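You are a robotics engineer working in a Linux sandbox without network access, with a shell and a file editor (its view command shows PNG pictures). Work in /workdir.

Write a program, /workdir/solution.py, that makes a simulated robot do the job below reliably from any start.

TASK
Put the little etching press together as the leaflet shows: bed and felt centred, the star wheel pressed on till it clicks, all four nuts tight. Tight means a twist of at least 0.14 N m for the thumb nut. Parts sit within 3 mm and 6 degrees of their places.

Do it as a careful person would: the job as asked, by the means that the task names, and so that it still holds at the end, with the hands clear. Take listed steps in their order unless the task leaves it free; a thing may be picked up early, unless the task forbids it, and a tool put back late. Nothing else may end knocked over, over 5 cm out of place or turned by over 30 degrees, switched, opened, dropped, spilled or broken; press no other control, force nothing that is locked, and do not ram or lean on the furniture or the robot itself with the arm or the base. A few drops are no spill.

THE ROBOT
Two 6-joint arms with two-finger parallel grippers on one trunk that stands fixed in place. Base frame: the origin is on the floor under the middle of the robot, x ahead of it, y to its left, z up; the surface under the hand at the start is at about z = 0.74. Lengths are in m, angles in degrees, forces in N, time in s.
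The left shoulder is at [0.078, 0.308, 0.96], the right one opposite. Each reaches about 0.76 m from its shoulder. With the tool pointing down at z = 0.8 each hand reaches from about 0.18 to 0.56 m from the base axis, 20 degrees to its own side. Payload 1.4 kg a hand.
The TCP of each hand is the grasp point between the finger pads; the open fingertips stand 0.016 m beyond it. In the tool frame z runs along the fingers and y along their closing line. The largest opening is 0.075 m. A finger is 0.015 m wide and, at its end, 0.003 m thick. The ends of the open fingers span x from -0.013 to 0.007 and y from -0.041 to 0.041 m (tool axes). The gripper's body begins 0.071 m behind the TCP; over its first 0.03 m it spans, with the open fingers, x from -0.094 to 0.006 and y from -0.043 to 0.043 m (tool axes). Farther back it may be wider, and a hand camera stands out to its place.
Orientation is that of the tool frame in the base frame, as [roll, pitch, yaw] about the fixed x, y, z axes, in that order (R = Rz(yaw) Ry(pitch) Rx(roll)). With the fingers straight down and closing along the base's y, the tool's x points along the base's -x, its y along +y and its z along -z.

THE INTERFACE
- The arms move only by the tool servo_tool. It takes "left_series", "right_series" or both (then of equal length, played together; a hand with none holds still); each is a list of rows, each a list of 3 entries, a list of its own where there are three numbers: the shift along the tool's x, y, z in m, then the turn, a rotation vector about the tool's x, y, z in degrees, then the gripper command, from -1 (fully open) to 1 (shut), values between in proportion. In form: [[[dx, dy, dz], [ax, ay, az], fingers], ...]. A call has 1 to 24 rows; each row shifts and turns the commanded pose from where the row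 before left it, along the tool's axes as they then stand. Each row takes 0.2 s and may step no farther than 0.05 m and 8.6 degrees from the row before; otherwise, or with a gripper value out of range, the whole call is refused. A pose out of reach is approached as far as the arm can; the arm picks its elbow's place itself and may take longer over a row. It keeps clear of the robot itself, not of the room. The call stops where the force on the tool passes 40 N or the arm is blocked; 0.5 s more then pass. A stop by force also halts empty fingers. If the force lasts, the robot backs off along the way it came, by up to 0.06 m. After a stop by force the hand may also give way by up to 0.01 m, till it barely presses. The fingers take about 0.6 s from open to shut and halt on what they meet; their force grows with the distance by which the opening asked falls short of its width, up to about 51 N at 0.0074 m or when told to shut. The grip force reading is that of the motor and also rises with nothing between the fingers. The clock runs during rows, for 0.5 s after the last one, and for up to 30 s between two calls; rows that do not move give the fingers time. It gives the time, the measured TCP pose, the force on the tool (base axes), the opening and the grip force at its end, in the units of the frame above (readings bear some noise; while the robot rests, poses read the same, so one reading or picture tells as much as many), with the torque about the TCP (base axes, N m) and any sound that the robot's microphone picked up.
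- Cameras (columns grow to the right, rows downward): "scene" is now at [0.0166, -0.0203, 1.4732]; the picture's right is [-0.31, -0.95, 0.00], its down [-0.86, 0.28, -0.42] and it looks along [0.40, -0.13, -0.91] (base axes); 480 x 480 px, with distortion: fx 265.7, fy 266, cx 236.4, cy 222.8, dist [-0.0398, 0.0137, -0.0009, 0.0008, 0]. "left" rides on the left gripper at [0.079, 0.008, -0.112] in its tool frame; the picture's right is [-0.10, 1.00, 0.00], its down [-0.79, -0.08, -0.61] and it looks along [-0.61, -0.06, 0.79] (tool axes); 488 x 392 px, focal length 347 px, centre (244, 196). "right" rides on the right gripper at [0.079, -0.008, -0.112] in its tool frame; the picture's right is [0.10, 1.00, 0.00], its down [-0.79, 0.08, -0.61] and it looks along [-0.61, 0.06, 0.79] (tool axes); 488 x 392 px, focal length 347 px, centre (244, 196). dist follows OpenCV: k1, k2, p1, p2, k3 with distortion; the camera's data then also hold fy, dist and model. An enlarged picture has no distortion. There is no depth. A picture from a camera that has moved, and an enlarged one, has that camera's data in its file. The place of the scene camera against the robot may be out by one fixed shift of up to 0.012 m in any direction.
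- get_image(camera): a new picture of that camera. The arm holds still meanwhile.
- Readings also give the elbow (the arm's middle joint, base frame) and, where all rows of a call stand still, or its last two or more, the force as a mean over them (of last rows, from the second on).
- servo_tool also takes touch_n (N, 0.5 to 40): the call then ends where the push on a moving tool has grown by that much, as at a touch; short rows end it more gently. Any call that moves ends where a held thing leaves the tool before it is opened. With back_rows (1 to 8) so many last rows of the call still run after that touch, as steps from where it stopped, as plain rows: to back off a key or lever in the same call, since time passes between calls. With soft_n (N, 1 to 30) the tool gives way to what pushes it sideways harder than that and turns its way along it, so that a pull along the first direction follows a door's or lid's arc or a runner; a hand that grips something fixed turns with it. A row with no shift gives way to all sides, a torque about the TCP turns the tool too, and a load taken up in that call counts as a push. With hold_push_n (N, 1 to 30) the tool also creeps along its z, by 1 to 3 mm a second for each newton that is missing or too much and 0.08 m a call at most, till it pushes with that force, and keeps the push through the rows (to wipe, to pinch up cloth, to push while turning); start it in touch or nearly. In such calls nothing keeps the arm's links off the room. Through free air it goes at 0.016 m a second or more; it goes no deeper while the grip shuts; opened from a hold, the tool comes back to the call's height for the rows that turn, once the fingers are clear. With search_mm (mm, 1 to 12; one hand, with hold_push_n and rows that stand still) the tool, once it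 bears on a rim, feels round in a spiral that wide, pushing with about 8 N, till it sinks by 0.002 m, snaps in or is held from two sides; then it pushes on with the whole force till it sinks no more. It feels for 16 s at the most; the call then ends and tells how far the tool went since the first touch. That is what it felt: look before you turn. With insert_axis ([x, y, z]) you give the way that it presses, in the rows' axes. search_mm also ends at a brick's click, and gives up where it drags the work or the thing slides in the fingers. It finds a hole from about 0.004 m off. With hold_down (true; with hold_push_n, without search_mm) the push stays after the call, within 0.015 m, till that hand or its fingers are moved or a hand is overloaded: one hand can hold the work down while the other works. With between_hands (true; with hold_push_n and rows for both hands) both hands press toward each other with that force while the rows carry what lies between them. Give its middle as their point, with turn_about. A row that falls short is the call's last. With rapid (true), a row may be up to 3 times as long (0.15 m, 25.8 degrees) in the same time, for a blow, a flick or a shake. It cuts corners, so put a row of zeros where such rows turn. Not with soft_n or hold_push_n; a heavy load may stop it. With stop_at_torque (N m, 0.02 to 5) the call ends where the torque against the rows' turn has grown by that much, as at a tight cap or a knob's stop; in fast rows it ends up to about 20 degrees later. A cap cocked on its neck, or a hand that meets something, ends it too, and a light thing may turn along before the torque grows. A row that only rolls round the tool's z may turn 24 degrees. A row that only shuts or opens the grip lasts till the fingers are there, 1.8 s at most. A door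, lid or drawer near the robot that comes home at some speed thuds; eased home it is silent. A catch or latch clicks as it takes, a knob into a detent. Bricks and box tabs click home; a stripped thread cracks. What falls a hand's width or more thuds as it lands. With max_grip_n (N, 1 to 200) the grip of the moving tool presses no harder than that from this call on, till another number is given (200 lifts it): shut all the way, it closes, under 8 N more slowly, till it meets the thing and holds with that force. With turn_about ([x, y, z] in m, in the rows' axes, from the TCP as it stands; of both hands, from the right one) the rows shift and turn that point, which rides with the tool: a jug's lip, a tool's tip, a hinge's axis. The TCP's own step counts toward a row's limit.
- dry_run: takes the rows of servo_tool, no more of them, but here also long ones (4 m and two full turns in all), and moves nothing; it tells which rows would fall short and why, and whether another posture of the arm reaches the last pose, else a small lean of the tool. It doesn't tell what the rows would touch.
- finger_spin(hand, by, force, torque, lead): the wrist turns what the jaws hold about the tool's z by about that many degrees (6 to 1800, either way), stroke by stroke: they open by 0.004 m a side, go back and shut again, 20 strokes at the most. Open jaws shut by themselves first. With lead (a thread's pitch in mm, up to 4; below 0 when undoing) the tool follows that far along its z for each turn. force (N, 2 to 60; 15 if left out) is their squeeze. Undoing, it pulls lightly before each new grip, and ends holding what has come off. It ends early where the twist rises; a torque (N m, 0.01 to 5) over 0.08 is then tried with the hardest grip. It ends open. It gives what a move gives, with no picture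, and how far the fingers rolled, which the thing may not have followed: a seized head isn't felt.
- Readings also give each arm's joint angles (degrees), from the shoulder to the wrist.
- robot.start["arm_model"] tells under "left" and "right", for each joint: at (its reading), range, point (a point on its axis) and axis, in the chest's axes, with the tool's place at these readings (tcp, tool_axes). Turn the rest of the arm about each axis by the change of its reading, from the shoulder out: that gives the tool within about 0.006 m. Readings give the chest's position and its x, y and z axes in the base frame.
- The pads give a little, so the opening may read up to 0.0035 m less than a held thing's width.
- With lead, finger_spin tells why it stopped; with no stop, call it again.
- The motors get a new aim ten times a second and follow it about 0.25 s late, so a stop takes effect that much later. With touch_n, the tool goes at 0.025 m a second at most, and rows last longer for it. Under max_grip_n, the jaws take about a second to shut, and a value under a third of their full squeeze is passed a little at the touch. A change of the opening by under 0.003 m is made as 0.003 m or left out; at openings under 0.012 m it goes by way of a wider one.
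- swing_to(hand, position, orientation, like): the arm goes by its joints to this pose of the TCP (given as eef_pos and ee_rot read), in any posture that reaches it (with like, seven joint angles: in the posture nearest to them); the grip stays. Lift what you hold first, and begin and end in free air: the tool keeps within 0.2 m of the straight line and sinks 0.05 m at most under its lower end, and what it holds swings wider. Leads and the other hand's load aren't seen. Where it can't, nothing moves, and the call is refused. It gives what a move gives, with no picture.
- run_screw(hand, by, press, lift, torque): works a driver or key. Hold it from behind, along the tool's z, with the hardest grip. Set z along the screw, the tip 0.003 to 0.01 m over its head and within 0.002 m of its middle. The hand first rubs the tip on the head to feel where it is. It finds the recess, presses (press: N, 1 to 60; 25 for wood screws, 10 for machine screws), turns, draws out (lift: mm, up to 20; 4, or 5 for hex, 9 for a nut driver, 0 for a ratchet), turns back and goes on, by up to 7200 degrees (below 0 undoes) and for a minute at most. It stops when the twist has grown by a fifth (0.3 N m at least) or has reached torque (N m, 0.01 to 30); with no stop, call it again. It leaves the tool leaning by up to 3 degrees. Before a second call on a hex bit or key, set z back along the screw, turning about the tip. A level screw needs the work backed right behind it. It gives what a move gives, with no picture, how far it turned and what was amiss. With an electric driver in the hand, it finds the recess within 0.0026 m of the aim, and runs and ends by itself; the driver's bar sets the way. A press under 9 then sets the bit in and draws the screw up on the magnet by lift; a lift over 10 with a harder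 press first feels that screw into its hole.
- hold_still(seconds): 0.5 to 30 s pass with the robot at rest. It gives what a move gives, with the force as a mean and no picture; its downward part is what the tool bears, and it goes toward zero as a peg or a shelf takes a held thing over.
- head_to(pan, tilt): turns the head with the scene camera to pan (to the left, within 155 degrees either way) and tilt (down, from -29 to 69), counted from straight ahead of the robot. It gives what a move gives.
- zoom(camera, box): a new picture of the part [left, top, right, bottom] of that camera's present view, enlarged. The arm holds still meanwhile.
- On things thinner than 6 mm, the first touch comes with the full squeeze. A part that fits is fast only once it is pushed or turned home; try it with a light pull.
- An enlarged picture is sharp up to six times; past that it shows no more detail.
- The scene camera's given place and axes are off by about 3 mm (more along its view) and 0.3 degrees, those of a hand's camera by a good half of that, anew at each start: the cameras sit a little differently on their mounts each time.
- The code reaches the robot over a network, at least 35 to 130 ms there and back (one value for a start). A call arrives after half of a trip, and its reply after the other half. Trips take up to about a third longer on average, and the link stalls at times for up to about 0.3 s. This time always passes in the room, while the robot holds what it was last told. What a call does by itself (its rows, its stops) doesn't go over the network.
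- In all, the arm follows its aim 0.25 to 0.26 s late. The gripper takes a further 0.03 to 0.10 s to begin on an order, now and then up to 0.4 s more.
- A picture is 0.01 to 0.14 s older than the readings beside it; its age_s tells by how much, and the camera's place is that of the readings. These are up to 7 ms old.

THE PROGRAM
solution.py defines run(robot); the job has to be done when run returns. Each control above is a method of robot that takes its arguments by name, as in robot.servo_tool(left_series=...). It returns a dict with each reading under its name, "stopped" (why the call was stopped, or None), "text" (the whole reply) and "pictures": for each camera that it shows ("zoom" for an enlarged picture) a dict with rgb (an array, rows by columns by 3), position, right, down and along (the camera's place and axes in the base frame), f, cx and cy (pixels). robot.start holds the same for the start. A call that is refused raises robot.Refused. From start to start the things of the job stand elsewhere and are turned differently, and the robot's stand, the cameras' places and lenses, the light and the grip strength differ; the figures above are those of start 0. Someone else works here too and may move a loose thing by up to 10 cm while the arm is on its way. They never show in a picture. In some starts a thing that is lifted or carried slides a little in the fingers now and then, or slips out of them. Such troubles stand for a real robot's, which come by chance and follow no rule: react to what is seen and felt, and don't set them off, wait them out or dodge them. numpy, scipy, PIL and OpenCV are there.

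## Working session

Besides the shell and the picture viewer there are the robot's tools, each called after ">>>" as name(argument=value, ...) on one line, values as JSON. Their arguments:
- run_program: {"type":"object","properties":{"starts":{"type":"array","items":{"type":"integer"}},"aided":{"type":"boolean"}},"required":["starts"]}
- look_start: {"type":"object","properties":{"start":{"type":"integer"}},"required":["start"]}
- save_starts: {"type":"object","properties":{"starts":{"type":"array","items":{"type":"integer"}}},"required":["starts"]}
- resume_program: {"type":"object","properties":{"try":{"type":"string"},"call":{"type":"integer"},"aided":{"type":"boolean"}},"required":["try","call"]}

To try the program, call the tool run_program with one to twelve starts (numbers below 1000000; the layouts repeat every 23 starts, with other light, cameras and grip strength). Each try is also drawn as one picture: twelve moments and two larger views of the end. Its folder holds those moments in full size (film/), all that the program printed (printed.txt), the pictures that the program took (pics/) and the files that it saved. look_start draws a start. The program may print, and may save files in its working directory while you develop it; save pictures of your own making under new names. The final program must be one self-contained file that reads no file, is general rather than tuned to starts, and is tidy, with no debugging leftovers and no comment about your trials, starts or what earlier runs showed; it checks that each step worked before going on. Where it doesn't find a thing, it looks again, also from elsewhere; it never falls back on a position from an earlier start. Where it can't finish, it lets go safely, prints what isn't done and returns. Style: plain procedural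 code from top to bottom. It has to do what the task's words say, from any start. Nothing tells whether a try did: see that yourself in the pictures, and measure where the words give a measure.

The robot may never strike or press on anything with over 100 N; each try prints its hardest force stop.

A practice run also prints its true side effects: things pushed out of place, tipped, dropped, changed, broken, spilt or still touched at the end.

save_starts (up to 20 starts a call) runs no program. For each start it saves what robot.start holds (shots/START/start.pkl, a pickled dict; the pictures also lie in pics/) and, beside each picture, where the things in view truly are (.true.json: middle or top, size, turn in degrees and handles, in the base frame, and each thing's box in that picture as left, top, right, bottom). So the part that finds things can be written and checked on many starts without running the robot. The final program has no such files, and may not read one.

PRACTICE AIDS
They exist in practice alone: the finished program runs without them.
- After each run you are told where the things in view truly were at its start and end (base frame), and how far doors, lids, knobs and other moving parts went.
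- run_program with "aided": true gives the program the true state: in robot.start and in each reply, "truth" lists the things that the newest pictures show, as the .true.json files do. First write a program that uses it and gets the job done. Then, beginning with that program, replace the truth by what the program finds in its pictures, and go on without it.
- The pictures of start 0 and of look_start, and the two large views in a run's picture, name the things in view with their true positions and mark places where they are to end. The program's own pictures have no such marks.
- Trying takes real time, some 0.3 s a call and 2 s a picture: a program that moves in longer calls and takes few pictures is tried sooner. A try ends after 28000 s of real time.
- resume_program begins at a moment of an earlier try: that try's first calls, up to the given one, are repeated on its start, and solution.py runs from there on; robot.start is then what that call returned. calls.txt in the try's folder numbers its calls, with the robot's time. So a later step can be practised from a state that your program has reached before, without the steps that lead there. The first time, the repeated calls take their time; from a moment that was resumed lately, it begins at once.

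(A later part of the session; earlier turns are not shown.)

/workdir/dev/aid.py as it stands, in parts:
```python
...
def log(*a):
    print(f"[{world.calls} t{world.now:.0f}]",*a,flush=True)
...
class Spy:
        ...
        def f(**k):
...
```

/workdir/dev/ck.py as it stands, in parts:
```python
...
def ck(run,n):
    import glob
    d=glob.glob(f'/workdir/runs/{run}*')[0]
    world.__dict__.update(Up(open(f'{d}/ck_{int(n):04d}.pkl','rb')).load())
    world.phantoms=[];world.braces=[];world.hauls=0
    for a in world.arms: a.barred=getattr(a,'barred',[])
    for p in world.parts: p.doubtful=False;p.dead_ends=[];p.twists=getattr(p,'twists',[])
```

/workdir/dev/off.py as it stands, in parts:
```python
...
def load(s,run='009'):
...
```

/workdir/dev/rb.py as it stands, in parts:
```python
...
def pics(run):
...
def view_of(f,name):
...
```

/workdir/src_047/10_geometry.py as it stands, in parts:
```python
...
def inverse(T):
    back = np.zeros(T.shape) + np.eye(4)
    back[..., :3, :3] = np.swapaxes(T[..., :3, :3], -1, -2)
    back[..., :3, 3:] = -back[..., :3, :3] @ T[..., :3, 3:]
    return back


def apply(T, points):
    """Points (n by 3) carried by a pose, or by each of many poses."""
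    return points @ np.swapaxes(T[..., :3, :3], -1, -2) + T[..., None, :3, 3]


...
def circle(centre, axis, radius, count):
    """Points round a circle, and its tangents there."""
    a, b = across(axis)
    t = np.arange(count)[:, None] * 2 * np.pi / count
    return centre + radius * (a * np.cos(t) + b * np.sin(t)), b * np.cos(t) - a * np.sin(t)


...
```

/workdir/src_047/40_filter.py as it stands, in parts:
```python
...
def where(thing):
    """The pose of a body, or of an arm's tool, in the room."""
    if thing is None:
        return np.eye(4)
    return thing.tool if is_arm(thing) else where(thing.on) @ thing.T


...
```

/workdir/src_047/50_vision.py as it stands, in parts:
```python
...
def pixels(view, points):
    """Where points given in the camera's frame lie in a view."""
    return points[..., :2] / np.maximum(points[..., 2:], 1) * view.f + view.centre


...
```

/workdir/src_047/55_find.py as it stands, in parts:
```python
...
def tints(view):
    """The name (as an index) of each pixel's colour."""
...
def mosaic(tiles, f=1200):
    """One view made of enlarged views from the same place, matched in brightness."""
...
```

```bash
cd /workdir; grep -n "register wheel" runs/047_start46/printed.txt; awk -F'[][ ]' '$2>=640 && $2<=705' runs/047_start46/printed.txt | grep -v "see " | cut -c1-200; ls runs/047_start46/v_04[6-8]* runs/047_start46/v_06[89]*; cat src/55*
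```

```text
120:[74 t280] register wheel q0.63 [ 628. -431.  740.    0.   -0.   15.] 
712:[481 t983] register wheel q0.59 [ 600. -348.  786.   81. -111.  -33.] 
737:[498 t1031] register wheel q0.58 [ 595. -341.  749.    0.   -0.    5.] 
840:[601 t1399] register wheel q0.63 [ 573. -318.  769.   76.   11.  148.] 
944:[698 t1771] register wheel q0.69 [ 312. -503.  749.   -0.    0.   10.] 
[698 t1771] register wheel q0.69 [ 312. -503.  749.   -0.    0.   10.] 
[703 t1783]    slide right miss [-1.8  1.3  0.2  0.4  0.3 -0.2] F [-0.6  0.3 -3.1]
[704 t1785] arrive [ 0.4 -0.7  2.2 -0.1 -0.  -0.1] 
runs/047_start46/v_0461_right_wheel.jpg
runs/047_start46/v_0463_right_wheel.jpg


# ---------------------------------------------------------------- finding things

# Colours as the logarithms of red over green and of blue over green, with the table's colour as the anchor.
TINTS = dict(green=[(-0.14, -0.14), (-0.14, -0.25)], wood=[(0.15, -0.25), (0.22, -0.33)],
             blue=[(-0.25, 0.3), (-0.15, 0.2)], red=[(1.1, -0.15), (0.85, -0.1)], brown=[(0.47, -0.22)],
             brass=[(0.26, -0.62), (0.4, -0.9), (0.05, -0.55)], grey=[(0, 0.03), (0.03, -0.04)])
TINT_NAMES = list(TINTS) + ['white', 'black']
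LOOKS = dict(base='blue', cheek='blue brass', bed='brown', bridge='red', felt='white', guide='white grey',
             drive='grey white', top='black grey', wheel='black grey white red', block='brass', nut='brass')

# The ways that a part may lie: its tilt about x, after a spin about z.
RESTS = dict(base=[(0, 0)], cheek=[(0, 0), (90, 0), (90, 90), (180, 0)], bed=[(0, 0), (90, 0)], felt=[(0, 0)],
             wheel=[(0, 0)], drive=[(0, 0)], top=[(0, 0), (90, 0)], guide=[(0, 0)], bridge=[(0, 0), (90, 0)],
             block=[(0, 0), (180, 0), (90, 0), (90, 90)], nut=[(0, 0), (180, 0), (90, 15)])

# Parts that are laid out on sleepers, and all those that leave sleepers or chocks behind.
RAISED = ('bed', 'felt', 'bridge')
RACKED = RAISED + ('drive', 'top')


def rests(kind):
    return [turn(X, tilt) @ turn(Z, spin) for tilt, spin in RESTS[kind]]


@functools.cache
def any_way(kind):
    """Turns of a part that bring each of its sides up, but for its symmetries, in steps of about 20 degrees."""
    kept = []
    for tilt, spin in itertools.product(range(0, 181, 20), range(0, 360, 10)):
        T = turn(X, tilt) @ turn(Z, spin)
        ups = symmetries(kind)[:, :3, :3] @ T[2, :3]
        if all(angle_between(ups, A[2, :3]).min() > 17 for A in kept):
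            kept.append(T)
    return kept


def tints(view):
    """The name (as an index) of each pixel's colour."""
    light = np.log(view.smooth + 4)
    colour = np.stack([light[..., 0] - light[..., 1], light[..., 2] - light[..., 1], light.mean(2)], -1)
    greenish = (colour[..., 0] < -0.07) & (colour[..., 1] < -0.04)
    if greenish.mean() > 0.03:
        colour -= np.median(colour[greenish], axis=0) - [-0.14, -0.14, 0]
    else:
        colour[..., 2] -= np.median(colour[..., 2])
    index = np.argmin([np.min([(colour[..., 0] - a) ** 2 + (colour[..., 1] - b) ** 2 for a, b in samples], axis=0)
                       for samples in TINTS.values()], axis=0)
    name = TINT_NAMES.index
    index[(index == name('grey')) & (colour[..., 2] > 0.2)] = name('white')
    index[(index == name('grey')) & (colour[..., 2] < -0.5)] = name('black')
    index[(index == name('wood')) & (view.smooth[..., 1] > 228)] = name('brass')
    return index


def tinted(view, names):
    if not hasattr(view, 'tints'):
        view.tints = tints(view)
    return np.isin(view.tints, [TINT_NAMES.index(name) for name in names.split()]).astype(np.uint8)


def on_plane(view, uv, height):
    """The points at a height that pixels show."""
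    C = where(view.camera)
    rays = np.c_[(np.atleast_2d(uv) - view.centre) / view.f, np.ones(len(np.atleast_2d(uv)))] @ C[:3, :3].T
    return spot(C) + rays * (height - C[2, 3]) / np.minimum(rays[:, 2:], -0.05)


def floors():
    """The level tops that things may lie on, the lowest first: half their sizes, their poses and their heights."""
    tops = [(board.shape.high[:2], where(board), TABLE + BOARD) for board in world.boards]
    if world.base.found:
        tops.append((np.array([104.5, 50.2]), where(world.base), TABLE + FEET + 12))
    return tops + [(part.shape.high[:2], where(part), spot(where(part))[2] + part.shape.high[2])
                   for part in world.parts if part.seated and part.kind in LAYERS]


def ground(points):
    """The height of the table, board or press under each point."""
    heights = np.full(points.shape[:-1], TABLE)
    for half, T, height in floors():
        heights[(np.abs(apply(inverse(T), points)[..., :2]) < half).all(-1) & (points[..., 2] > height - 20)] = height
    return heights


def over_board(T):
    """Whether a pose lies over a board, where there may be sleepers or chocks under a part."""
    return any((np.abs(spot(inverse(where(board)) @ T)[:2]) < board.shape.high[:2] + 25).all() for board in world.boards)


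def floor_seen(view, uv):
    """The height of the floor that something small at a pixel lies on."""
    return max([TABLE] + [height for _, _, height in floors() if ground(on_plane(view, uv, height + 7))[0] >= height])


def inside_table(points):
    """How far points are inside the table's rim."""
    return -(points[..., :2] @ world.table[:, :2].T + world.table[:, 2]).max(-1)


def grounded(shape, T):
    """The pose T let down (or lifted) until the shape touches the table or a board."""
    points = apply(T, shape.probes)
    return shift(-(points[..., 2] - ground(points)).min(-1)[..., None] * Z) @ T


def silhouette(solids, T, view, low=(0, 0), size=None, scale=1.0):
    """The mask of convex solids at T in a view, or in a scaled cut of it."""
    mask = np.zeros((view.size if size is None else size)[::-1], np.uint8)
    M = inverse(where(view.camera)) @ T
    for corners in solids:
        uv = ((pixels(view, apply(M, corners)) - low) * scale - 0.5).clip(-4000, 8000)
        cv2.fillConvexPoly(mask, cv2.convexHull((uv * 8).astype(np.int32)), 1, shift=3)
    return mask


def blobs(mask, least):
    """The boxes (corner, size) and areas of the mask's patches of at least so many pixels."""
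    count, labels, stats, _ = cv2.connectedComponentsWithStats(mask)
    return [(stats[i, :2], stats[i, 2:4], labels == i) for i in range(1, count) if stats[i, 4] >= least]


def guesses(kind, ways, view, mask, corner, size):
    """Ratings and poses in which a part's outline matches the mask within a box: a few for each way to lie."""
    shape = SHAPES[kind]
    middle = (shape.low + shape.high) / 2
    yaws = turn(Z, np.arange(0, 360, 10))
    poses = np.concatenate([yaws @ way for way in ways]) @ shift(-middle)
    floor = floor_seen(view, corner + size / 2)
    for _ in range(2):
        centres = spot(poses, middle)
        places = on_plane(view, np.tile(corner + size / 2, (len(poses), 1)), np.maximum(centres[:, 2:], floor + 2))
        poses = grounded(shape, shift(places - centres) @ poses)
    uv = pixels(view, apply(inverse(where(view.camera)) @ poses, shape.corners))
    half = np.abs(uv - corner - size / 2).max() + 6
    scale = min(1.0, 36 / half)
    low, span = corner + size / 2 - half, np.full(2, int(2 * half * scale))
    pad = np.ceil(np.maximum(size - 0.7 * np.ptp(uv, axis=1).min(0), 12) * scale / 2).astype(int)
    cut = cv2.warpAffine(cv2.blur(mask.astype(np.float32), (int(1 / scale) | 1,) * 2),
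                         np.c_[np.eye(2) * scale, pad - (low - 0.5) * scale - 0.5], tuple((span + 2 * pad).tolist()))
    chosen = []
    for group in poses.reshape(len(ways), -1, 4, 4):
        rated = []
        for T in group:
            inside = silhouette(shape.solids, T, view, low, span, scale).astype(np.float32)
            band = cv2.dilate(inside, np.ones((5, 5))) - inside
            match = cv2.matchTemplate(cut, inside / (inside.sum() + 1) - 0.8 * band / (band.sum() + 1), cv2.TM_CCORR)
            _, rating, _, at = cv2.minMaxLoc(match)
            there = on_plane(view, corner + size / 2 + (at - pad) / scale, spot(T, middle)[2])[0]
            rated.append((rating, shift(there - spot(T, middle)) @ T))
        kept = []
        for rating, T in sorted(rated, key=lambda pair: -pair[0])[:16]:
            if len(kept) < 3 and not any(alike(kind, T, B, 6, 14) for _, B in kept):
                kept.append((rating, grounded(shape, T)))
        chosen += kept
    chosen.sort(key=lambda pair: -pair[0])
    return chosen[0][0], [T for rating, T in chosen if rating > max(0.3, chosen[0][0] - 0.2)]


def twins(kind, A, B):
    """The poses that look the same as A; round parts are spun to come as near as they can to B."""
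    if kind in ROLLERS + ('nut',):
        flips = np.array([A] if kind in ('drive', 'nut') else [A, A @ turn(Z, 180)])
        spins = flips[:, None] @ (turn(Z, np.arange(0, 360, 30)) if kind == 'nut' else turn(Y, np.arange(0, 360, 2)))
        fits = (spins[..., :3, :3] * B[:3, :3]).sum((-1, -2))
        return spins[np.arange(len(flips)), fits.argmax(1)]
    turns = turn(Z, [0, 90, 180, 270] if kind == 'wheel' else [0, 180])
    if kind in ('bed', 'felt', 'bridge'):
        turns = np.concatenate([turns, turns @ turn(X, 180)])
    return A @ turns


def nearest_twin(kind, A, B):
    options = twins(kind, A, B)
    return options[(options[:, :3, :3] * B[:3, :3]).sum((1, 2)).argmax()]


def alike(kind, A, B, mm, degrees):
    miss = between(nearest_twin(kind, A, B), B)
    return norm(miss[:3]) < mm and norm(miss[3:]) < degrees


def colour_share(part, T, view):
    """How much of the visible outline of a part at T has the part's colours."""
    uv = pixels(view, apply(inverse(where(view.camera)) @ T, part.shape.corners))
    low, high = uv.min(0).clip(0, view.size - 1).astype(int), uv.max(0).clip(1, view.size).astype(int)
    size = np.maximum(high - low, 1)
    inside = silhouette(part.shape.solids, T, view, low, size)
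    for shape, B, _ in screens(part, view)[len(world.boards):]:
        if not in_sight(apply(T, part.shape.probes), spot(where(view.camera)), [(shape, B, 1.0)]).all():
            inside &= 1 - silhouette(shape.solids, B, view, low, size)
    mask = tinted(view, LOOKS[part.kind])[low[1]:low[1] + size[1], low[0]:low[0] + size[0]]
    return (mask & inside).sum() / (inside.sum() + 1)


def lying(kind, T):
    """The nearest pose in which a part lies flat, and how many degrees that is away."""
    if kind in ROLLERS and abs(T[2, 1]) < 0.7:
        ups = [T[:3, :3].T @ unit(Z - T[:3, 1] * T[2, 1])]
    else:
        ups = [A[:3, :3].T @ Z for rest in rests(kind) for A in twins(kind, rest, T)]
    tilt = min((swing(T[:3, :3] @ up, Z) for up in ups), key=norm)
    return grounded(SHAPES[kind], nudge(T, np.r_[0, 0, 0, tilt])), norm(tilt)


def credit(part, T, view, score, share):
    """The score of a fit, less if under this share of it has the part's colours or if the place has misled before."""
    misled = sum(norm(place - spot(T)) < 15 for place in world.phantoms)
    return score * np.sqrt(min(1, colour_share(part, T, view) / share)) - 0.05 * misled


def identify(part, view, poses, most):
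    """The best fit of a part from these poses; it lies flat unless a tilt fits clearly better."""
    best = Record(quality=0.0)
    things = screens(part, view)
    for flat in (True, False):
        for T in [T for T in poses if not flat or lying(part.kind, T)[1] < 1][:most]:
            raised_by = SLEEPER / 2 * (part.kind in RAISED and over_board(T))
            depth = np.r_[unit(spot(T) - spot(where(view.camera))), 0, 0, 0]
            H = depth @ sway(view.camera, spot(T))
            sigmas = six((2, 1 + raised_by), (0.5, 5)) if flat else six((2, 3), (12, 6))
            cov = np.outer(depth, depth) * (H @ world.cov @ H) + np.diag(sigmas ** 2)
            found = fit(part.shape, shift(raised_by * Z) @ T, cov, view, things, 2)
            if found.score and found.score > best.quality:
                found.quality, found.flat = credit(part, found.T, view, found.score - 0.04 * (not flat), 0.8), flat
                best = max(best, found, key=lambda f: f.quality)
        if best.quality > 0.76:
            break
    return best


def register(part, view, found):
    """Take a part to lie where it was found."""
    eye, T = spot(where(view.camera)), found.T
    raised_by = SLEEPER / 2 * (part.kind in RAISED and over_board(T))
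    for _ in range(2):
        resting = lying(part.kind, T)[0] if found.flat else grounded(part.shape, T)
        way = spot(T) - eye
        T = shift(way * (resting[2, 3] + raised_by - T[2, 3]) / way[2]) @ T
    restart(part, T, six(2, 1.5))
    part.found, part.sought, part.doubtful = True, False, found.quality < 0.78
    again = try_fit(part, view)
    restart(part, T, six((30, 0.3 + raised_by if found.flat else 3), 10))
    if again.score:
        learn(part, view, again)
    resting, tilt = lying(part.kind, part.T)
    if found.flat and tilt < 8:
        assume(part, resting, six(1e3, (0.05 if part is world.base else 0.3, 1e3)))


def unexplained(view, names, in_front=False):
    """The pixels of these colours that no known thing accounts for; with in_front, only parts of these colours do."""
    mask = tinted(view, names)
    known = [(part.shape.solids, where(part)) for part in world.parts
             if part.found and not (in_front and set(names.split()).isdisjoint(LOOKS[part.kind].split()))]
    for solids, T in known + [([thing.footprint], np.eye(4)) for thing in world.fixtures if not in_front]:
        if (apply(inverse(where(view.camera)) @ T, np.concatenate(solids))[:, 2] > 10).all():
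            mask &= 1 - cv2.dilate(silhouette(solids, T, view), np.ones((3, 3), np.uint8))
    return mask


def leads(view, kinds, in_front):
    """Each patch of the colours of these kinds with each kind that it may be; the most promising come first."""
    mask = unexplained(view, LOOKS[kinds[0]], in_front)
    result = []
    for corner, size, patch in blobs(opened(cv2.morphologyEx(mask, cv2.MORPH_CLOSE, np.ones((3, 3))), 3), 60):
        place = on_plane(view, corner + size / 2, TABLE + 10)[0]
        per_mm = view.f / norm(place - spot(where(view.camera)))
        at_hand = inside_table(place) > -12 and norm((np.abs(place) - SHOULDER)[:2]) < 760 and per_mm > 0.7
        for kind in kinds:
            extent = np.sort(SHAPES[kind].high - SHAPES[kind].low) * per_mm
            big_enough = patch.sum() > (0.08 if kind == 'wheel' else 0.2) * extent[1:].prod()
            if big_enough and size.max() < extent[2] * 3 + 60 * per_mm and at_hand:
                rating, poses = guesses(kind, rests(kind), view, mask, corner, size)
                result.append(Record(kind=kind, patch=(view, mask, corner, size), rating=rating, poses=poses, quality=0))
    return sorted(result, key=lambda lead: -lead.rating)


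def follow_up(found, wanted, view):
    """Fit parts to the leads, first as they usually lie and then, while too few fit well, in any way at all."""
    examples = {part.kind: part for part in wanted}

    def short_of(kind, least=0.72):
        return sum(lead.quality > least and lead.kind == kind for lead in found) < sum(part.kind == kind for part in wanted)

    def take_up(lead, poses, most):
        best = identify(examples[lead.kind], view, poses, most)
        if best.quality > lead.quality:
            lead.quality, lead.fit = best.quality, best

    for lead in found:
        if len(examples) > 1 or short_of(lead.kind):
            take_up(lead, lead.poses, 8 if SHAPES[lead.kind].radius < 45 else 3)
    unclear = [lead for lead in found if lead.kind != 'base' and lead.rating > 0.25 and
               not any(rival.quality > 0.72 and rival.patch[2] is lead.patch[2] for rival in found)]
    for lead in unclear[:4]:
        if short_of(lead.kind, 0.64 if lead.kind in ('wheel', 'drive', 'top') else 0.72):
            take_up(lead, guesses(lead.kind, any_way(lead.kind), *lead.patch)[1], 12)


def search(view, parts, least=0.58, in_front=False):
    """Find as many as possible of these parts in a view."""
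    for colours in dict.fromkeys(LOOKS.values()):
        wanted = [part for part in parts if not part.found and LOOKS[part.kind] == colours]
        while wanted:
            found = leads(view, list({part.kind: None for part in wanted}), in_front)
            follow_up(found, wanted, view)
            for lead in sorted(found, key=lambda lead: -lead.quality):
                free = [part for part in wanted if part.kind == lead.kind and not part.found]
                if free and lead.quality > least and not any(
                        part.found and norm(spot(where(part)) - spot(lead.fit.T)) < 14 for part in wanted):
                    register(free[0], view, lead.fit)
            wanted = [part for part in wanted if not part.found] if any(part.found for part in wanted) else []


def mosaic(tiles, f=1200):
    """One view made of enlarged views from the same place, matched in brightness."""
    spans = np.array([[-tile.centre * f / tile.f, (tile.size - tile.centre) * f / tile.f] for tile in tiles])
    low = np.floor(spans[:, 0].min(0))
    rgb = np.zeros((*np.ceil(spans[:, 1].max(0) - low).astype(int)[::-1], 3), np.uint8)
    for tile, (a, b) in zip(tiles, spans - low):
        i, j = np.ceil(a + 2).astype(int), np.floor(b - 2).astype(int)
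        M = np.c_[np.eye(2) * f / tile.f, a - i + 0.5 * f / tile.f - 0.5]
        new = cv2.warpAffine(tile.rgb, M, tuple((j - i).tolist()), flags=cv2.INTER_CUBIC).astype(np.float32)
        old = rgb[i[1]:j[1], i[0]:j[0]]
        shared = (old.min(2) > 20) & (old.max(2) < 240) & (new.max(2) < 240)
        gain = np.median(old[shared] / np.maximum(new[shared], 1)) if shared.sum() > 200 else 1
        old[:] = (new * gain).clip(0, 255)
    return make_view(tiles[0].camera, rgb, f, -low)


def panorama(points):
    """A sharp view from the head of all the area that the points span."""
    camera = world.scene
    uv = plain_pixels(camera, points).clip(0, camera.size - 1)
    cells = np.unique(((uv - uv.min(0)) // 88).astype(int), axis=0) * 88 + uv.min(0)
    cells = cells[np.argsort(norm(cells + 44 - uv.mean(0)))]
    return mosaic([zoom(camera, corner - 4, corner + 92) for corner in cells])


def hull_on_plane(view, patch, height):
    contours = cv2.findContours(patch.astype(np.uint8), cv2.RETR_EXTERNAL, cv2.CHAIN_APPROX_SIMPLE)[0]
    corners = cv2.approxPolyDP(cv2.convexHull(np.concatenate(contours)), 1.5, True)[:, 0] + 0.5
    return on_plane(view, corners, height)


def opened(mask, size):
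    return cv2.morphologyEx(mask, cv2.MORPH_OPEN, np.ones((size, size), np.uint8))


def map_table(view):
    """Find the table's rim and the boards on it."""
    top = sum(patch for _, _, patch in blobs(opened(tinted(view, 'green'), 7), 30000))
    world.rim = hull_on_plane(view, top, TABLE)
    world.table = ConvexHull(world.rim[:, :2]).equations
    world.boards = []
    for _, _, patch in blobs(opened(tinted(view, 'wood'), 7), 20000):
        centre, sides, yaw = cv2.minAreaRect(hull_on_plane(view, patch, TABLE + BOARD)[:, :2].astype(np.float32))
        if inside_table(np.array(centre)) > min(sides) / 2 > 40:
            T, tries = shift([*centre, TABLE]) @ turn(Z, yaw), []
            for a, b in np.round(np.array(sides) / 10) * 5 + list(itertools.product((0, -5, 5), repeat=2)):
                shape = make_shape([box(-a, a, -b, b, 0, BOARD)], 4)
                found = fit(shape, T, np.diag(six((4, 1), (0.05, 1)) ** 2), view, screens(None, view))
                tries.append((found.score, Record(shape=shape, T=found.T if found.score > 0.35 else T, on=None)))
            board = max(tries, key=lambda pair: pair[0])[1]
            board.T = shift([*spot(board.T)[:2], TABLE]) @ turn(Z, np.arctan2(board.T[1, 0], board.T[0, 0]) / RAD)
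            world.boards.append(board)


def map_clutter(view, names, least):
    """Take all large things of these colours that stand on the table, and are no parts, as obstacles."""
    mask = unexplained(view, names) & cv2.erode(silhouette([world.rim], np.eye(4), view), np.ones((21, 21)))
    for shape, T, _ in screens(None, view)[-8:]:
        mask &= 1 - cv2.dilate(silhouette(shape.solids, T, view), np.ones((41, 41)))
    for board in world.boards:
        mask &= 1 - silhouette(board.shape.solids, where(board), view)
    for _, _, patch in blobs(opened(cv2.morphologyEx(mask, cv2.MORPH_CLOSE, np.ones((5, 5))), 11), 4000):
        rim = hull_on_plane(view, patch, TABLE)
        area = cv2.contourArea(rim[:, :2].astype(np.float32))
        if area > least and inside_table(rim).max() > 80:
            shape = make_shape([prism(rim[:, :2], TABLE, TABLE + min(0.004 * area, 280))], 50)
            world.fixtures.append(Record(shape=shape, T=np.eye(4), on=None, found=True, footprint=rim))ls: cannot access 'runs/047_start46/v_06[89]*': No such file or directory
```

```bash
cd /workdir; ls runs/047_start46/pics | head -30; sed -n 100,135p runs/047_start46/printed.txt | cut -c1-200; cat dev/rb.py; cat dev/ck.py
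```

```text
000_left.json
000_left.png
000_right.json
000_right.png
000_scene.json
000_scene.png
006_zoom.json
006_zoom.png
007_zoom.json
007_zoom.png
008_zoom.json
008_zoom.png
009_zoom.json
009_zoom.png
010_zoom.json
010_zoom.png
011_zoom.json
011_zoom.png
012_zoom.json
012_zoom.png
013_zoom.json
013_zoom.png
014_zoom.json
014_zoom.png
015_zoom.json
015_zoom.png
016_zoom.json
016_zoom.png
017_zoom.json
017_zoom.png
[66 t243]    see right bridge False 0.00 n0  
[66 t243]    see right bridge False 0.00 n0  
[66 t243]    see right guide False 0.00 n0  
[66 t243]    see right guide False 0.74 n22 s2.9 [ 0.2 -2.9  0.2 -0.1  1.4  2.4] 
[66 t243]    see right drive True 0.77 n156 s2.8 [ 12.8 -11.5  -4.2  -0.   -0.2  -0.1] 
[66 t243]    see right nut True 0.51 n44 s0.9 [-2.1 -1.1  3.1  0.   0.1  0.2] 
[66 t243]    see right nut False 0.00 n0  
[70 t261]    see left base True 0.80 n815 s2.9 [ 1.  -1.8  3.  -0.1 -0.2  0.1] 
[70 t261]    see left bed False 0.72 n22 s1.4 [ 1.4 -0.7  0.   0.  -0.   0. ] 
[70 t261]    see left felt True 0.70 n30 s2.3 [-0.2 -4.4 -2.8 -0.2  0.4  0.1] 
[70 t261]    see left drive True 0.70 n94 s1.3 [-0.  -1.6  0.1  0.   0.2  0.1] 
[70 t261]    see left top True 0.76 n75 s1.1 [ 1.6 -3.6 -2.  -0.  -0.1  0. ] 
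[70 t261]    see left nut False 0.46 n83 s3.5 [-5.1  4.1  7.9 -0.   0.1  0.4] 
[70 t261] register nut q0.85 [387. -46. 747.  -0.   0.  -1.] 
[74 t280] follow_base () [ 370. -157.  745.    0.    0.   -4.]
[74 t280]    see right base True 0.82 n151 s0.6 [-0.1 -1.   0.8 -0.   0.1  0.1] 
[74 t280]    see right bed True 0.84 n228 s1.1 [-0.9  0.3 -2.1  0.2  0.2  0.1] 
[74 t280]    see right felt True 0.85 n233 s3.3 [-2.2  2.5  5.4  5.5 -0.5  0.8] 
[74 t280]    see right drive True 0.83 n139 s3.1 [ 0.5  1.6 -3.3  0.   0.5 -0.9] 
[74 t280]    see right top True 0.83 n131 s1.9 [-0.3  0.8 -3.8 -0.  -0.1  0.3] 
[74 t280] register wheel q0.63 [ 628. -431.  740.    0.   -0.   15.] 
[75 t291] better_stances [array([344., -80.,   0.]), array([ 350., -100.,  -15.])] cpu3
[79 t312]    see right nut True 0.78 n214 s2.4 [ 0.6  4.5  2.9  1.  -0.5  0.1] 
[80 t313]    slide right miss [ 1.7  1.7  3.7  0.5 -0.3  0. ] F [ 3.2  1.9 -0.5]
[81 t315] arrive [-0.   0.9  1.8  0.3  0.2  0.1] 
[82 t315]    see right nut True 0.78 n198 s2.5 [-1.9  0.8  1.3  0.1  0.1  0.1] 
[83 t318] arrive [ 0.4  0.1  0.8 -0.1 -0.1  0.2] 
[84 t319]    slide right miss [-0.1 -0.2 -0.5 -0.1 -0.1  0.2] F [-1.7 -0.2  2.6]
[85 t321] grip nut right True cost 6.7 open 22.6 hold [ -1.  -0.  16. -23. 178.   0.] lean 1 
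[86 t323]    slide right miss [ 1.5  2.3  5.   0.2 -0.4  0.1] F [ 0.1  1.5 -2.6]
[87 t323]    see right nut True 0.78 n151 s1.4 [-0.1  0.2  2.4 -0.5 -0.   0. ] 
[90 t334]    see right nut True 0.73 n151 s0.7 [ 0.1  0.8  1.4  0.   0.1 -0. ] 
[91 t335]    slide right miss [-0.6 -0.4 -0.2 -0.3  0.  -0.3] F [-1.5  2.5  0.8]
[92 t337]    slide right miss [-0.9  0.3 -2.4 -0.1  0.   0.1] F [-0.4  0.1  8.8]
[95 t342]    slide right miss [-0.5  0.3  7.1 -0.2 -0.2  0. ] F [ 0.3  0.2 -2.4]
[96 t342]    see right nut True 0.81 n195 s0.5 [-0.6  1.1  0.6 -0.7  0.1 -0.1] 
import sys,re,glob,json,copy
from ck import *
def pics(run):
    d=glob.glob(f'/workdir/runs/{run}*')[0]
    zs=[int(l.split()[0]) for l in open(d+'/calls.txt') if l.split()[-1]=='zoom']
    fs=sorted(glob.glob(d+'/pics/*_zoom.json'),key=lambda f:int(f.split('/')[-1].split('_')[0]))
    assert len(zs)==len(fs),(len(zs),len(fs))
    cam={}
    for l in open(d+'/printed.txt'):
        m=re.match(r'\[(\d+) t\d+\]\s+see (\w+) (\w+)',l)
        if m: cam.setdefault(int(m.group(1)),[m.group(2)]).append(m.group(3))
    return d,dict(zip(zs,fs)),cam
def view_of(f,name):
    p=json.load(open(f));p['rgb']=cv2.imread(f[:-4]+'png')[...,::-1].copy()
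    camera=world.scene if name=='scene' else [a for a in world.arms if a.name==name][0].camera
    if camera.on is not None:
        for a in world.arms:
            if a is not camera.on: note_joints(a,solve(a,shift([200,500*a.side,1010])@pointing(40*a.side,10)))
        note_joints(camera.on,solve(camera.on,camera_reading(p)@inverse(camera.given)))
    else:
        for a in world.arms: note_joints(a,solve(a,shift([200,500*a.side,1010])@pointing(40*a.side,10)))
    return make_view(camera,p['rgb'],p['f'],(p['cx'],p['cy']))
if __name__=='__main__':
  for run in sys.argv[1:]:
    d,fs,cam=pics(run);print('==',run)
    cen=[int(l[1:].split()[0]) for l in open(d+'/printed.txt') if ' centre [' in l or "release 0 [('felt" in l]
    cks=sorted(int(f[-8:-4]) for f in glob.glob(d+'/ck_*.pkl'));ims=[]
    for n,(name,*kinds) in sorted(cam.items()):
        if n<cks[0] or 'felt' not in kinds or 'base' not in kinds or n not in fs: continue
        if not any(-9<n-k<=0 for k in cen): continue
        c=max(k for k in cks if k<n)
        ck(run,c)
        if not all(parts_of(k)[0].seated for k in LAYERS):
            c=min(k for k in cks if k>=n);ck(run,c)
            if c-n>8 or not all(parts_of(k)[0].seated for k in LAYERS): continue
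        v=view_of(fs[n],name)
        for p in [world.base]+parts_of('cheek'): sight(p,v)
        s=f'{n} {name:5s} base {world.base.last.score:.2f}/{world.base.last.amount:.0f}'
        for k in LAYERS:
            p=parts_of(k)[0];restart(p,where(world.base)@SEATS[k][0],np.array([4,1.2,.1,.1,.1,.8]),world.base)
        for k in ('felt','bed'):
            p=parts_of(k)[0];ok=sight(p,v);f=p.last
            s+=f' | {k} {ok:d} {f.score:.2f}/{f.amount:.0f} {between(SEATS[k][0],p.T).round(1)[[0,1,2,5]]} sd {np.sqrt(world.cov[p.slot,p.slot][0,0]):.1f}'
        print(s)
from off import *
def ck(run,n):
    import glob
    d=glob.glob(f'/workdir/runs/{run}*')[0]
    world.__dict__.update(Up(open(f'{d}/ck_{int(n):04d}.pkl','rb')).load())
    world.phantoms=[];world.braces=[];world.hauls=0
    for a in world.arms: a.barred=getattr(a,'barred',[])
    for p in world.parts: p.doubtful=False;p.dead_ends=[];p.twists=getattr(p,'twists',[])
```

```bash
cd /workdir; ls runs/047_start46/ck_* | head -5; cat > dev/t50.py <<'EOF'
from rb import *
run='047_start46'
d,fs,cam=pics(run)
cks=sorted(int(f[-8:-4]) for f in glob.glob(d+'/ck_*.pkl'))
ck(run,cks[0])
ns=[n for n in sorted(fs) if n<22]
print(ns)
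tiles=[view_of(fs[n],'scene') for n in ns[:14] if json.load(open(fs[n]))['position'][2]>1.4]
print(len(tiles))
v=mosaic(tiles)
print(v.rgb.shape)
uv=pixels(v,apply(inverse(where(v.camera)),np.array([[312,-503,749.]])))
print(uv)
im=v.rgb[...,::-1].copy()
cv2.circle(im,tuple(uv[0].astype(int).tolist()),70,(0,0,255),2)
cv2.imwrite('/tmp/a.png',cv2.resize(im,None,fx=.7,fy=.7,interpolation=cv2.INTER_AREA))
EOF
cd dev; python3 t50.py; sed -n 1,40p ../runs/047_start46/printed.txt | cut -c1-160
```

```text
runs/047_start46/ck_0030.pkl
runs/047_start46/ck_0311.pkl
runs/047_start46/ck_0343.pkl
runs/047_start46/ck_0382.pkl
runs/047_start46/ck_0419.pkl
[4, 5, 6, 7, 8, 9, 10, 11, 12, 13, 14, 15, 18, 20]
12
[15 t11] register base q0.67 [ 380. -161.  744.   -0.    0.  176.] 
[15 t11] register cheek q0.79 [552.  56. 749.  -0.  -0.  90.] 
[15 t11] register cheek q0.77 [552. 165. 749.  -0.  -0.  90.] 
[15 t11] register bed q0.85 [ 558. -418.  758.    0.   -0.   87.] 
[15 t11] register bridge q0.86 [474.  56. 758.  -0.  -0.  90.] 
[15 t11] register bridge q0.85 [474. 166. 758.  -0.  -0.  90.] 
[15 t11] register felt q0.68 [ 474. -445.  755.   -0.    0.   87.] 
[15 t11] register guide q0.77 [396.  25. 756.   0.  -0.  90.] 
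[15 t11] register guide q0.73 [396.  77. 756.  -0.  -0.  90.] 
[15 t11] register nut q0.83 [294. 220. 756.   0.  -0.  24.] 
[15 t11] register block q0.82 [378. 214. 763.  -0.  -0. 143.] 
[15 t11] register nut q0.82 [292. 167. 756.  -0.  -0.  14.] 
[15 t11] register nut q0.81 [394. -53. 747.   0.   0.  -1.] 
[15 t11] register block q0.80 [292.  91. 763.   0.   0.  87.] 
[15 t11] register nut q0.79 [ 471.  238.  754.   -3.  -30. -165.] 
[18 t51]    see left base True 0.78 n957 s1.9 [ 10.9 -28.2  24.4  -4.8  -2.2   1.3] 
[18 t51]    see left bed True 0.74 n110 s1.6 [ 0.2 -2.2  2.   0.1 -0.1 -0.1] 
[18 t51]    see left felt True 0.72 n79 s1.1 [ 0.3 -1.6  1.  -0.  -0.1  0.1] 
[20 t54]    see left base True 0.77 n922 s1.0 [-1.  -0.8 -0.3 -0.3 -0.1  0. ] 
[20 t54]    see left bed True 0.74 n73 s1.2 [ 3.6 -3.5 -2.9 -0.   0.1 -0. ] 
[20 t54]    see left nut True 0.85 n61 s0.4 [ 0.5  0.3 -0.8 -0.1 -0.  -0.2] 
[22 t59]    see left base True 0.78 n1115 s2.5 [-3.2 -3.  -1.2 -0.2 -0.  -0.2] 
[22 t59]    see left bed True 0.79 n64 s2.2 [-1.2 -2.8  0.1 -0.  -0.1  0. ] 
[26 t73]    see right base True 0.78 n797 s0.8 [17.1  2.6  3.2  1.  -2.  -0.3] 
[26 t73]    see right cheek True 0.85 n76 s0.6 [ 1.   1.  -1.6 -0.1  0.  -0. ] 
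[26 t73]    see right bed True 0.80 n70 s2.4 [ 2.5 -1.2  0.2 -0.1 -0.1  0.1] 
[26 t73]    see right block True 0.76 n68 s2.0 [ 1.9  7.3 -6.8 -0.1 -0.1  1.4] 
[26 t73]    see right block True 0.72 n95 s1.8 [ 0.8  8.  -9.1  0.1  0.1 -0.5] 
[28 t76]    see right base True 0.81 n1045 s1.3 [ 2.   2.3  0.9  0.3 -0.2 -0. ] 
[28 t76]    see right cheek True 0.85 n115 s1.6 [ 1.6  3.5 -1.9 -0.   0.1 -0.1] 
[28 t76]    see right cheek True 0.84 n70 s1.0 [ 1.4  3.1 -1.3  0.   0.1 -0.1] 
[28 t76]    see right bridge True 0.79 n60 s1.3 [ 0.2  4.1  0.2 -0.  -0.  -0.3] 
[30 t80]    see right base True 0.77 n652 s3.4 [-0.9  2.5  0.5 -0.3 -0.3  0.4] 
[30 t80] [[12.91 12.91]
 [ 0.   36.93]] [array([ 444.02, -407.12,  740.  ]), array([434.17, 120.36, 740.  ])] ['drive', 'top', 'wheel']
[30 t80] checkpoint 
[43 t115] seek_base False [ 376. -155.  744.   -0.    0.   -4.] 
[43 t115]    see scene base True 0.80 n1247 s2.0 [-1.7  0.9  3.4  0.1  0.3  0. ] 
[43 t115]    see scene cheek True 0.84 n408 s0.8 [-0.5  0.1  0.   0.1 -0.   0.1] 
[43 t115]    see scene cheek True 0.84 n424 s0.5 [-1.1 -0.5  1.1  0.   0.  -0. ] Traceback (most recent call last):
  File "/workdir/dev/t50.py", line 10, in <module>
    v=mosaic(tiles)
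  File "/workdir/dev/off.py", line 18, in mosaic
    spans=np.array([[(np.array(c)-[t['cx'],t['cy']])/t['f']*f for c in ([0,0],t['rgb'].shape[1::-1])] for t in tiles])
                                                                              ~^^^^^^^
TypeError: 'Record' object is not subscriptable
```

```bash
cd /workdir/dev; sed -i 's/^v=mosaic(tiles)/import solution as S; v=S.mosaic(tiles)/' t50.py; head -20 off.py; python3 t50.py; sed -n 40,100p ../runs/047_start46/printed.txt | grep -v "  see " | cut -c1-160
```

```text
from lib import *
exec(open('/workdir/dev/aid.py').read())
import lib
def reset():
    world.cov=np.zeros((0,0))
    for k in ('bodies','parts','fixtures','boards','arms'): setattr(world,k,[])
    world.base=None
def load(s,run='009'):
    st,tiles,truth,reply,wide=pickle.load(open(f'/workdir/runs/{run}_start{s}/cap.pkl','rb'))
    reset()
    class R: start=st
    wake(R);note_reply(reply)
    T={}
    for tl in truth:
        for t in tl or []: T[(t['name'],tuple(t['centre']))]=t
    return tiles,list(T.values()),wide
def mosaic(tiles,f=1200):
    spans=np.array([[(np.array(c)-[t['cx'],t['cy']])/t['f']*f for c in ([0,0],t['rgb'].shape[1::-1])] for t in tiles])
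    low=np.floor(spans[:,0].min(0));size=np.ceil(spans[:,1].max(0)-low).astype(int)
    rgb=np.zeros((size[1],size[0],3),np.uint8)
[4, 5, 6, 7, 8, 9, 10, 11, 12, 13, 14, 15, 18, 20]
12
(1700, 2785, 3)
[[1979.45  635.25]]
[45 t149] register drive q0.74 [ 380. -327.  764.   -0.   -0.  -93.] 
[45 t149] register top q0.79 [ 377. -389.  764.   -0.    0.   87.] 
[58 t199] register nut q0.66 [385. -47. 752.  87.  41.  62.] 
[62 t221] follow_base () [ 374. -155.  744.    0.    0.   -3.]
```

View /tmp/a.png

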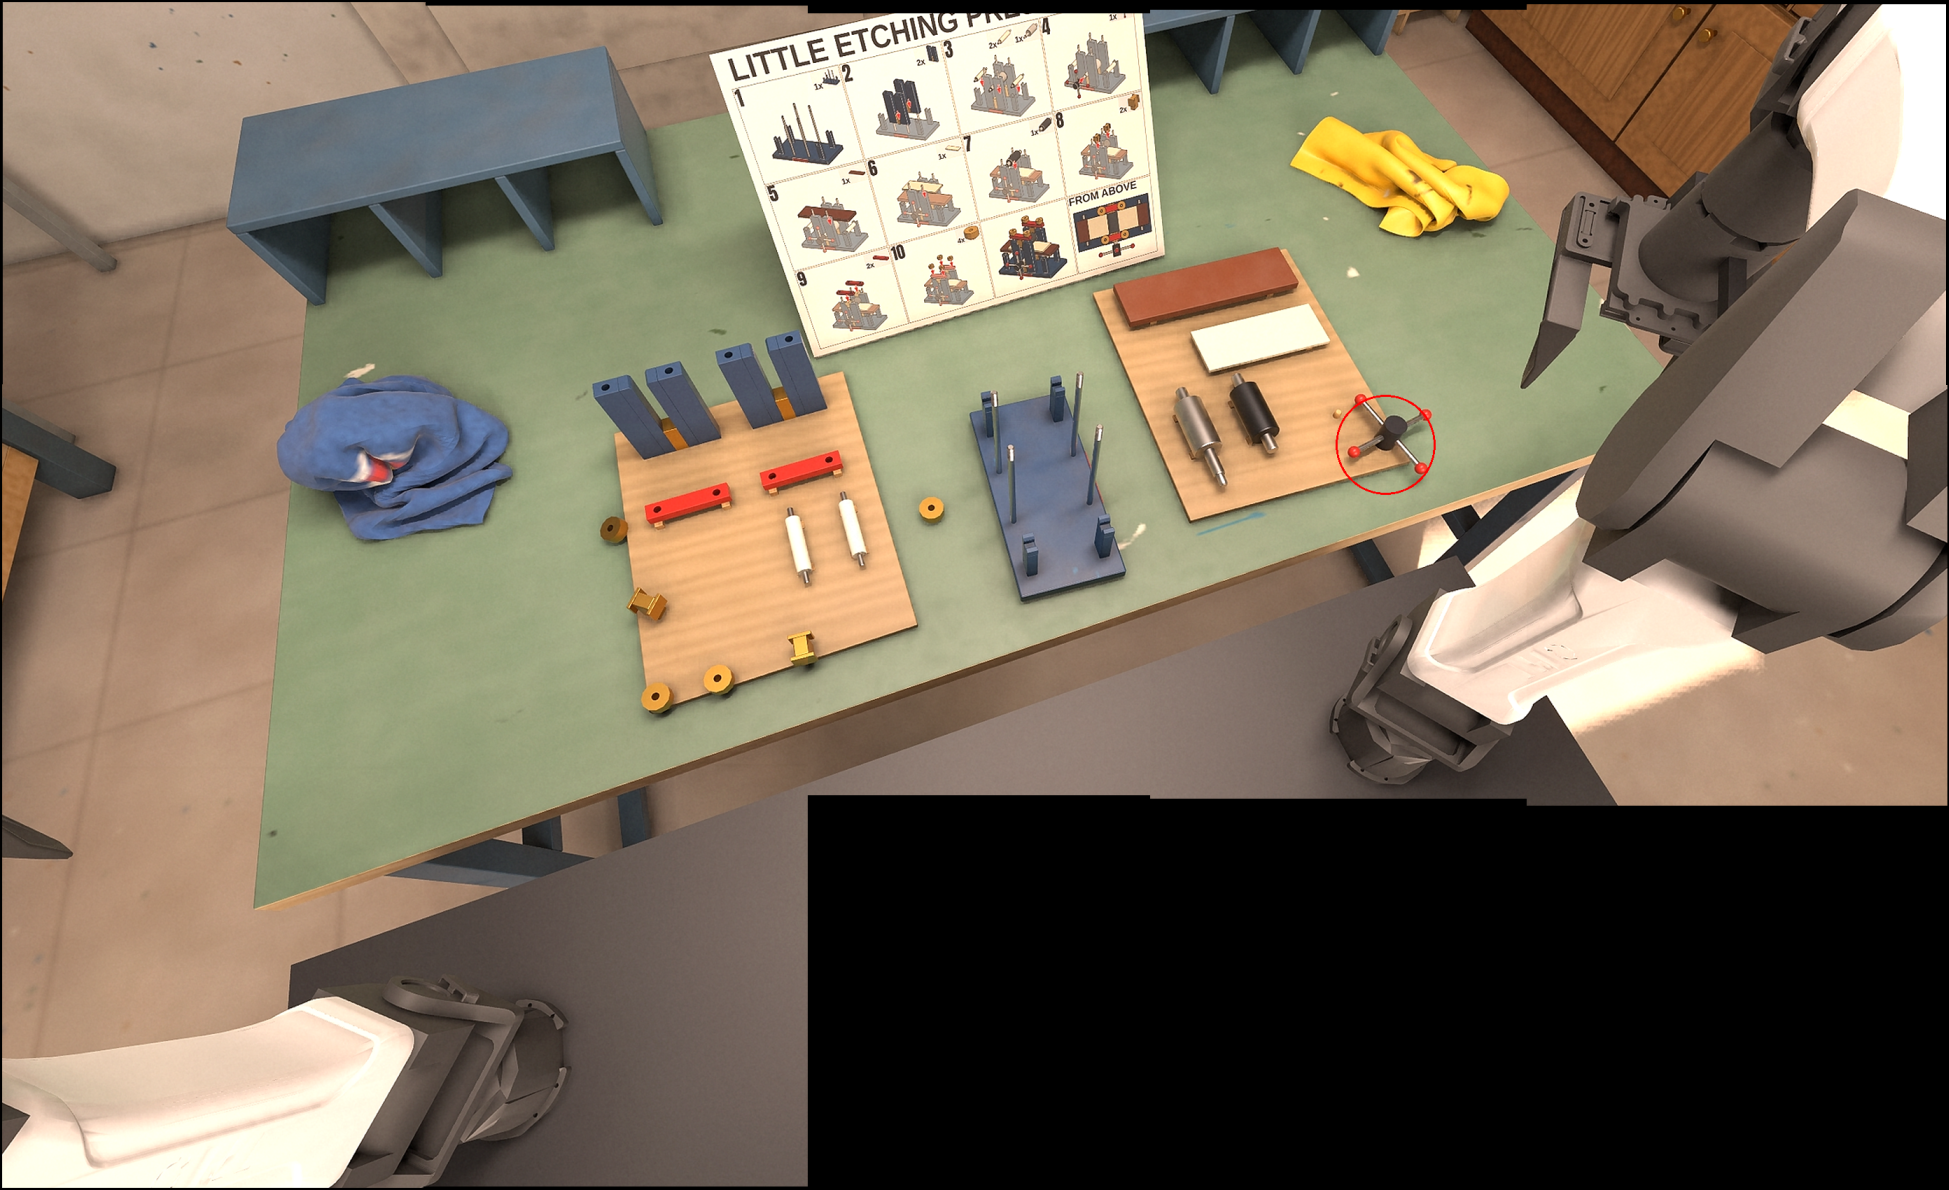

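```bash
cd /workdir/dev; cat >> t50.py <<'EOF'
light=np.log(v.smooth+4)
colour = np.stack([light[..., 0] - light[..., 1], light[..., 2] - light[..., 1], light.mean(2)], -1)
greenish = (colour[..., 0] < -0.07) & (colour[..., 1] < -0.04)
print('greenish',greenish.mean(),np.median(colour[greenish],axis=0))
for name,(x,y) in dict(table=(500,700),table2=(1450,300),table3=(1150,450),top=(1252,405),drive=(1197,425),hub=(1393,432),felt=(1260,340),wood=(800,600),wood2=(1280,470),bed=(1200,285),blue=(1040,480)).items():
    x,y=int(x/.7),int(y/.7)
    print(name,v.smooth[y-3:y+4,x-3:x+4].reshape(-1,3).mean(0).round(),colour[y-3:y+4,x-3:x+4].reshape(-1,3).mean(0).round(2))
t=tints(v)
pal=np.array([[0,160,0],[220,180,120],[0,0,255],[255,0,0],[120,60,20],[255,200,0],[128,128,128],[255,255,255],[0,0,0]],np.uint8)
cv2.imwrite('/tmp/a.png',cv2.resize(pal[t][:1150,300:2400,::-1],None,fx=.6,fy=.6,interpolation=cv2.INTER_AREA))
EOF
python3 t50.py
```

```text
[4, 5, 6, 7, 8, 9, 10, 11, 12, 13, 14, 15, 18, 20]
12
(1700, 2785, 3)
[[1979.45  635.25]]
greenish 0.014686872953849404 [-0.08 -0.27  4.9 ]
table [156. 164. 127.] [-0.05 -0.25  5.02]
table2 [163. 168. 129.] [-0.03 -0.26  5.05]
table3 [159. 161. 126.] [-0.02 -0.24  5.02]
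top [88. 77. 73.] [ 0.12 -0.06  4.42]
drive [195. 170. 153.] [ 0.13 -0.1   5.16]
hub [71. 61. 57.] [ 0.15 -0.07  4.19]
felt [255. 255. 232.] [ 0.   -0.09  5.53]
wood [243. 185. 130.] [ 0.27 -0.34  5.22]
wood2 [250. 189. 132.] [ 0.27 -0.35  5.24]
bed [178.  94.  62.] [ 0.62 -0.4   4.66]
blue [109. 120. 145.] [-0.09  0.18  4.85]
```

View /tmp/a.png

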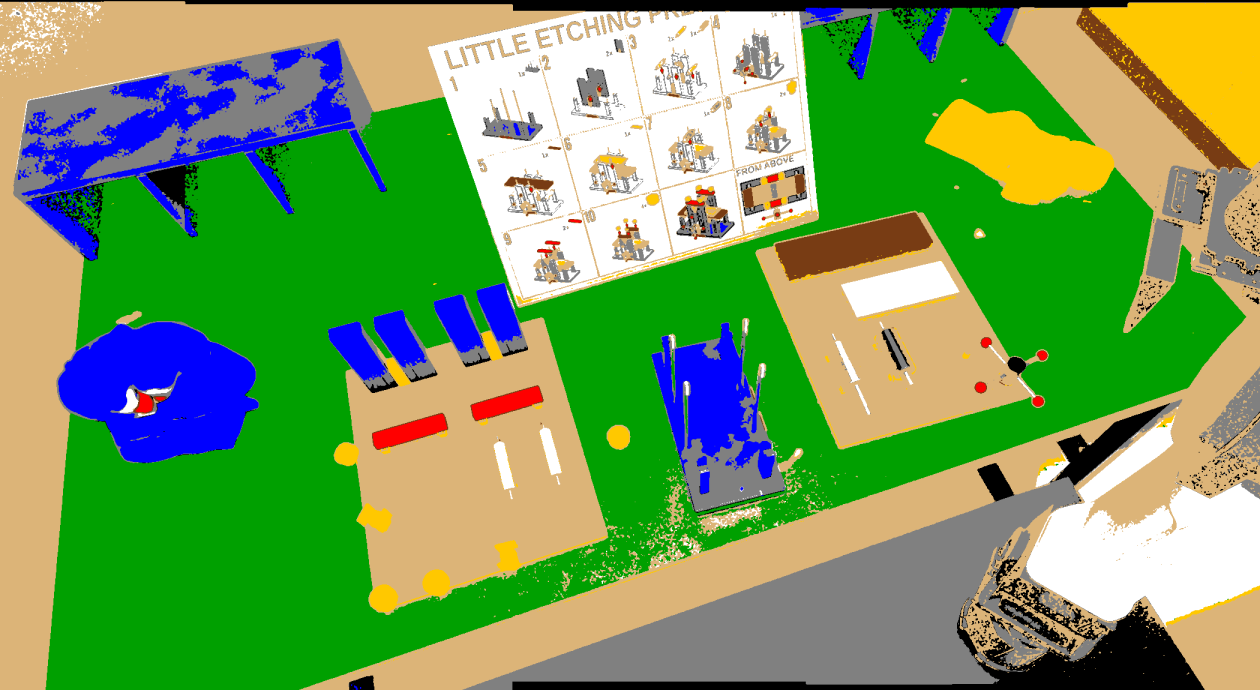

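>>> save_starts(starts=[1000,1001,1002,1003,1004,1005,1006,1007,1008,1009,1010,1011,1012,1013,1014,1015,1016,1017,1018,1019])

```text
shots/1000: start.pkl, pics/000_scene.true.json, pics/000_right.true.json, pics/000_left.true.json
shots/1001: start.pkl, pics/000_scene.true.json, pics/000_right.true.json, pics/000_left.true.json
shots/1002: start.pkl, pics/000_scene.true.json, pics/000_right.true.json, pics/000_left.true.json
shots/1003: start.pkl, pics/000_scene.true.json, pics/000_right.true.json, pics/000_left.true.json
shots/1004: start.pkl, pics/000_scene.true.json, pics/000_right.true.json, pics/000_left.true.json
shots/1005: start.pkl, pics/000_scene.true.json, pics/000_right.true.json, pics/000_left.true.json
shots/1006: start.pkl, pics/000_scene.true.json, pics/000_right.true.json, pics/000_left.true.json
shots/1007: start.pkl, pics/000_scene.true.json, pics/000_right.true.json, pics/000_left.true.json
shots/1008: start.pkl, pics/000_scene.true.json, pics/000_right.true.json, pics/000_left.true.json
shots/1009: start.pkl, pics/000_scene.true.json, pics/000_right.true.json, pics/000_left.true.json
shots/1010: start.pkl, pics/000_scene.true.json, pics/000_right.true.json, pics/000_left.true.json
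shots/1011: start.pkl, pics/000_scene.true.json, pics/000_right.true.json, pics/000_left.true.json
shots/1012: start.pkl, pics/000_scene.true.json, pics/000_right.true.json, pics/000_left.true.json
shots/1013: start.pkl, pics/000_scene.true.json, pics/000_right.true.json, pics/000_left.true.json
shots/1014: start.pkl, pics/000_scene.true.json, pics/000_right.true.json, pics/000_left.true.json
shots/1015: start.pkl, pics/000_scene.true.json, pics/000_right.true.json, pics/000_left.true.json
shots/1016: start.pkl, pics/000_scene.true.json, pics/000_right.true.json, pics/000_left.true.json
shots/1017: start.pkl, pics/000_scene.true.json, pics/000_right.true.json, pics/000_left.true.json
shots/1018: start.pkl, pics/000_scene.true.json, pics/000_right.true.json, pics/000_left.true.json
shots/1019: start.pkl, pics/000_scene.true.json, pics/000_right.true.json, pics/000_left.true.json
```

```bash
cd /workdir; ls shots | tr '\n' ' '; ls shots/1000 shots/1000/pics
```

```text
0 1 10 1000 1001 1002 1003 1004 1005 1006 1007 1008 1009 1010 1011 1012 1013 1014 1015 1016 1017 1018 1019 11 12 13 14 15 16 17 18 19 2 20 21 22 3 4 5 6 7 8 9 shots/1000:
pics
start.pkl

shots/1000/pics:
000_left.json
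000_left.png
000_left.true.json
000_right.json
000_right.png
000_right.true.json
000_scene.json
000_scene.png
000_scene.true.json
```

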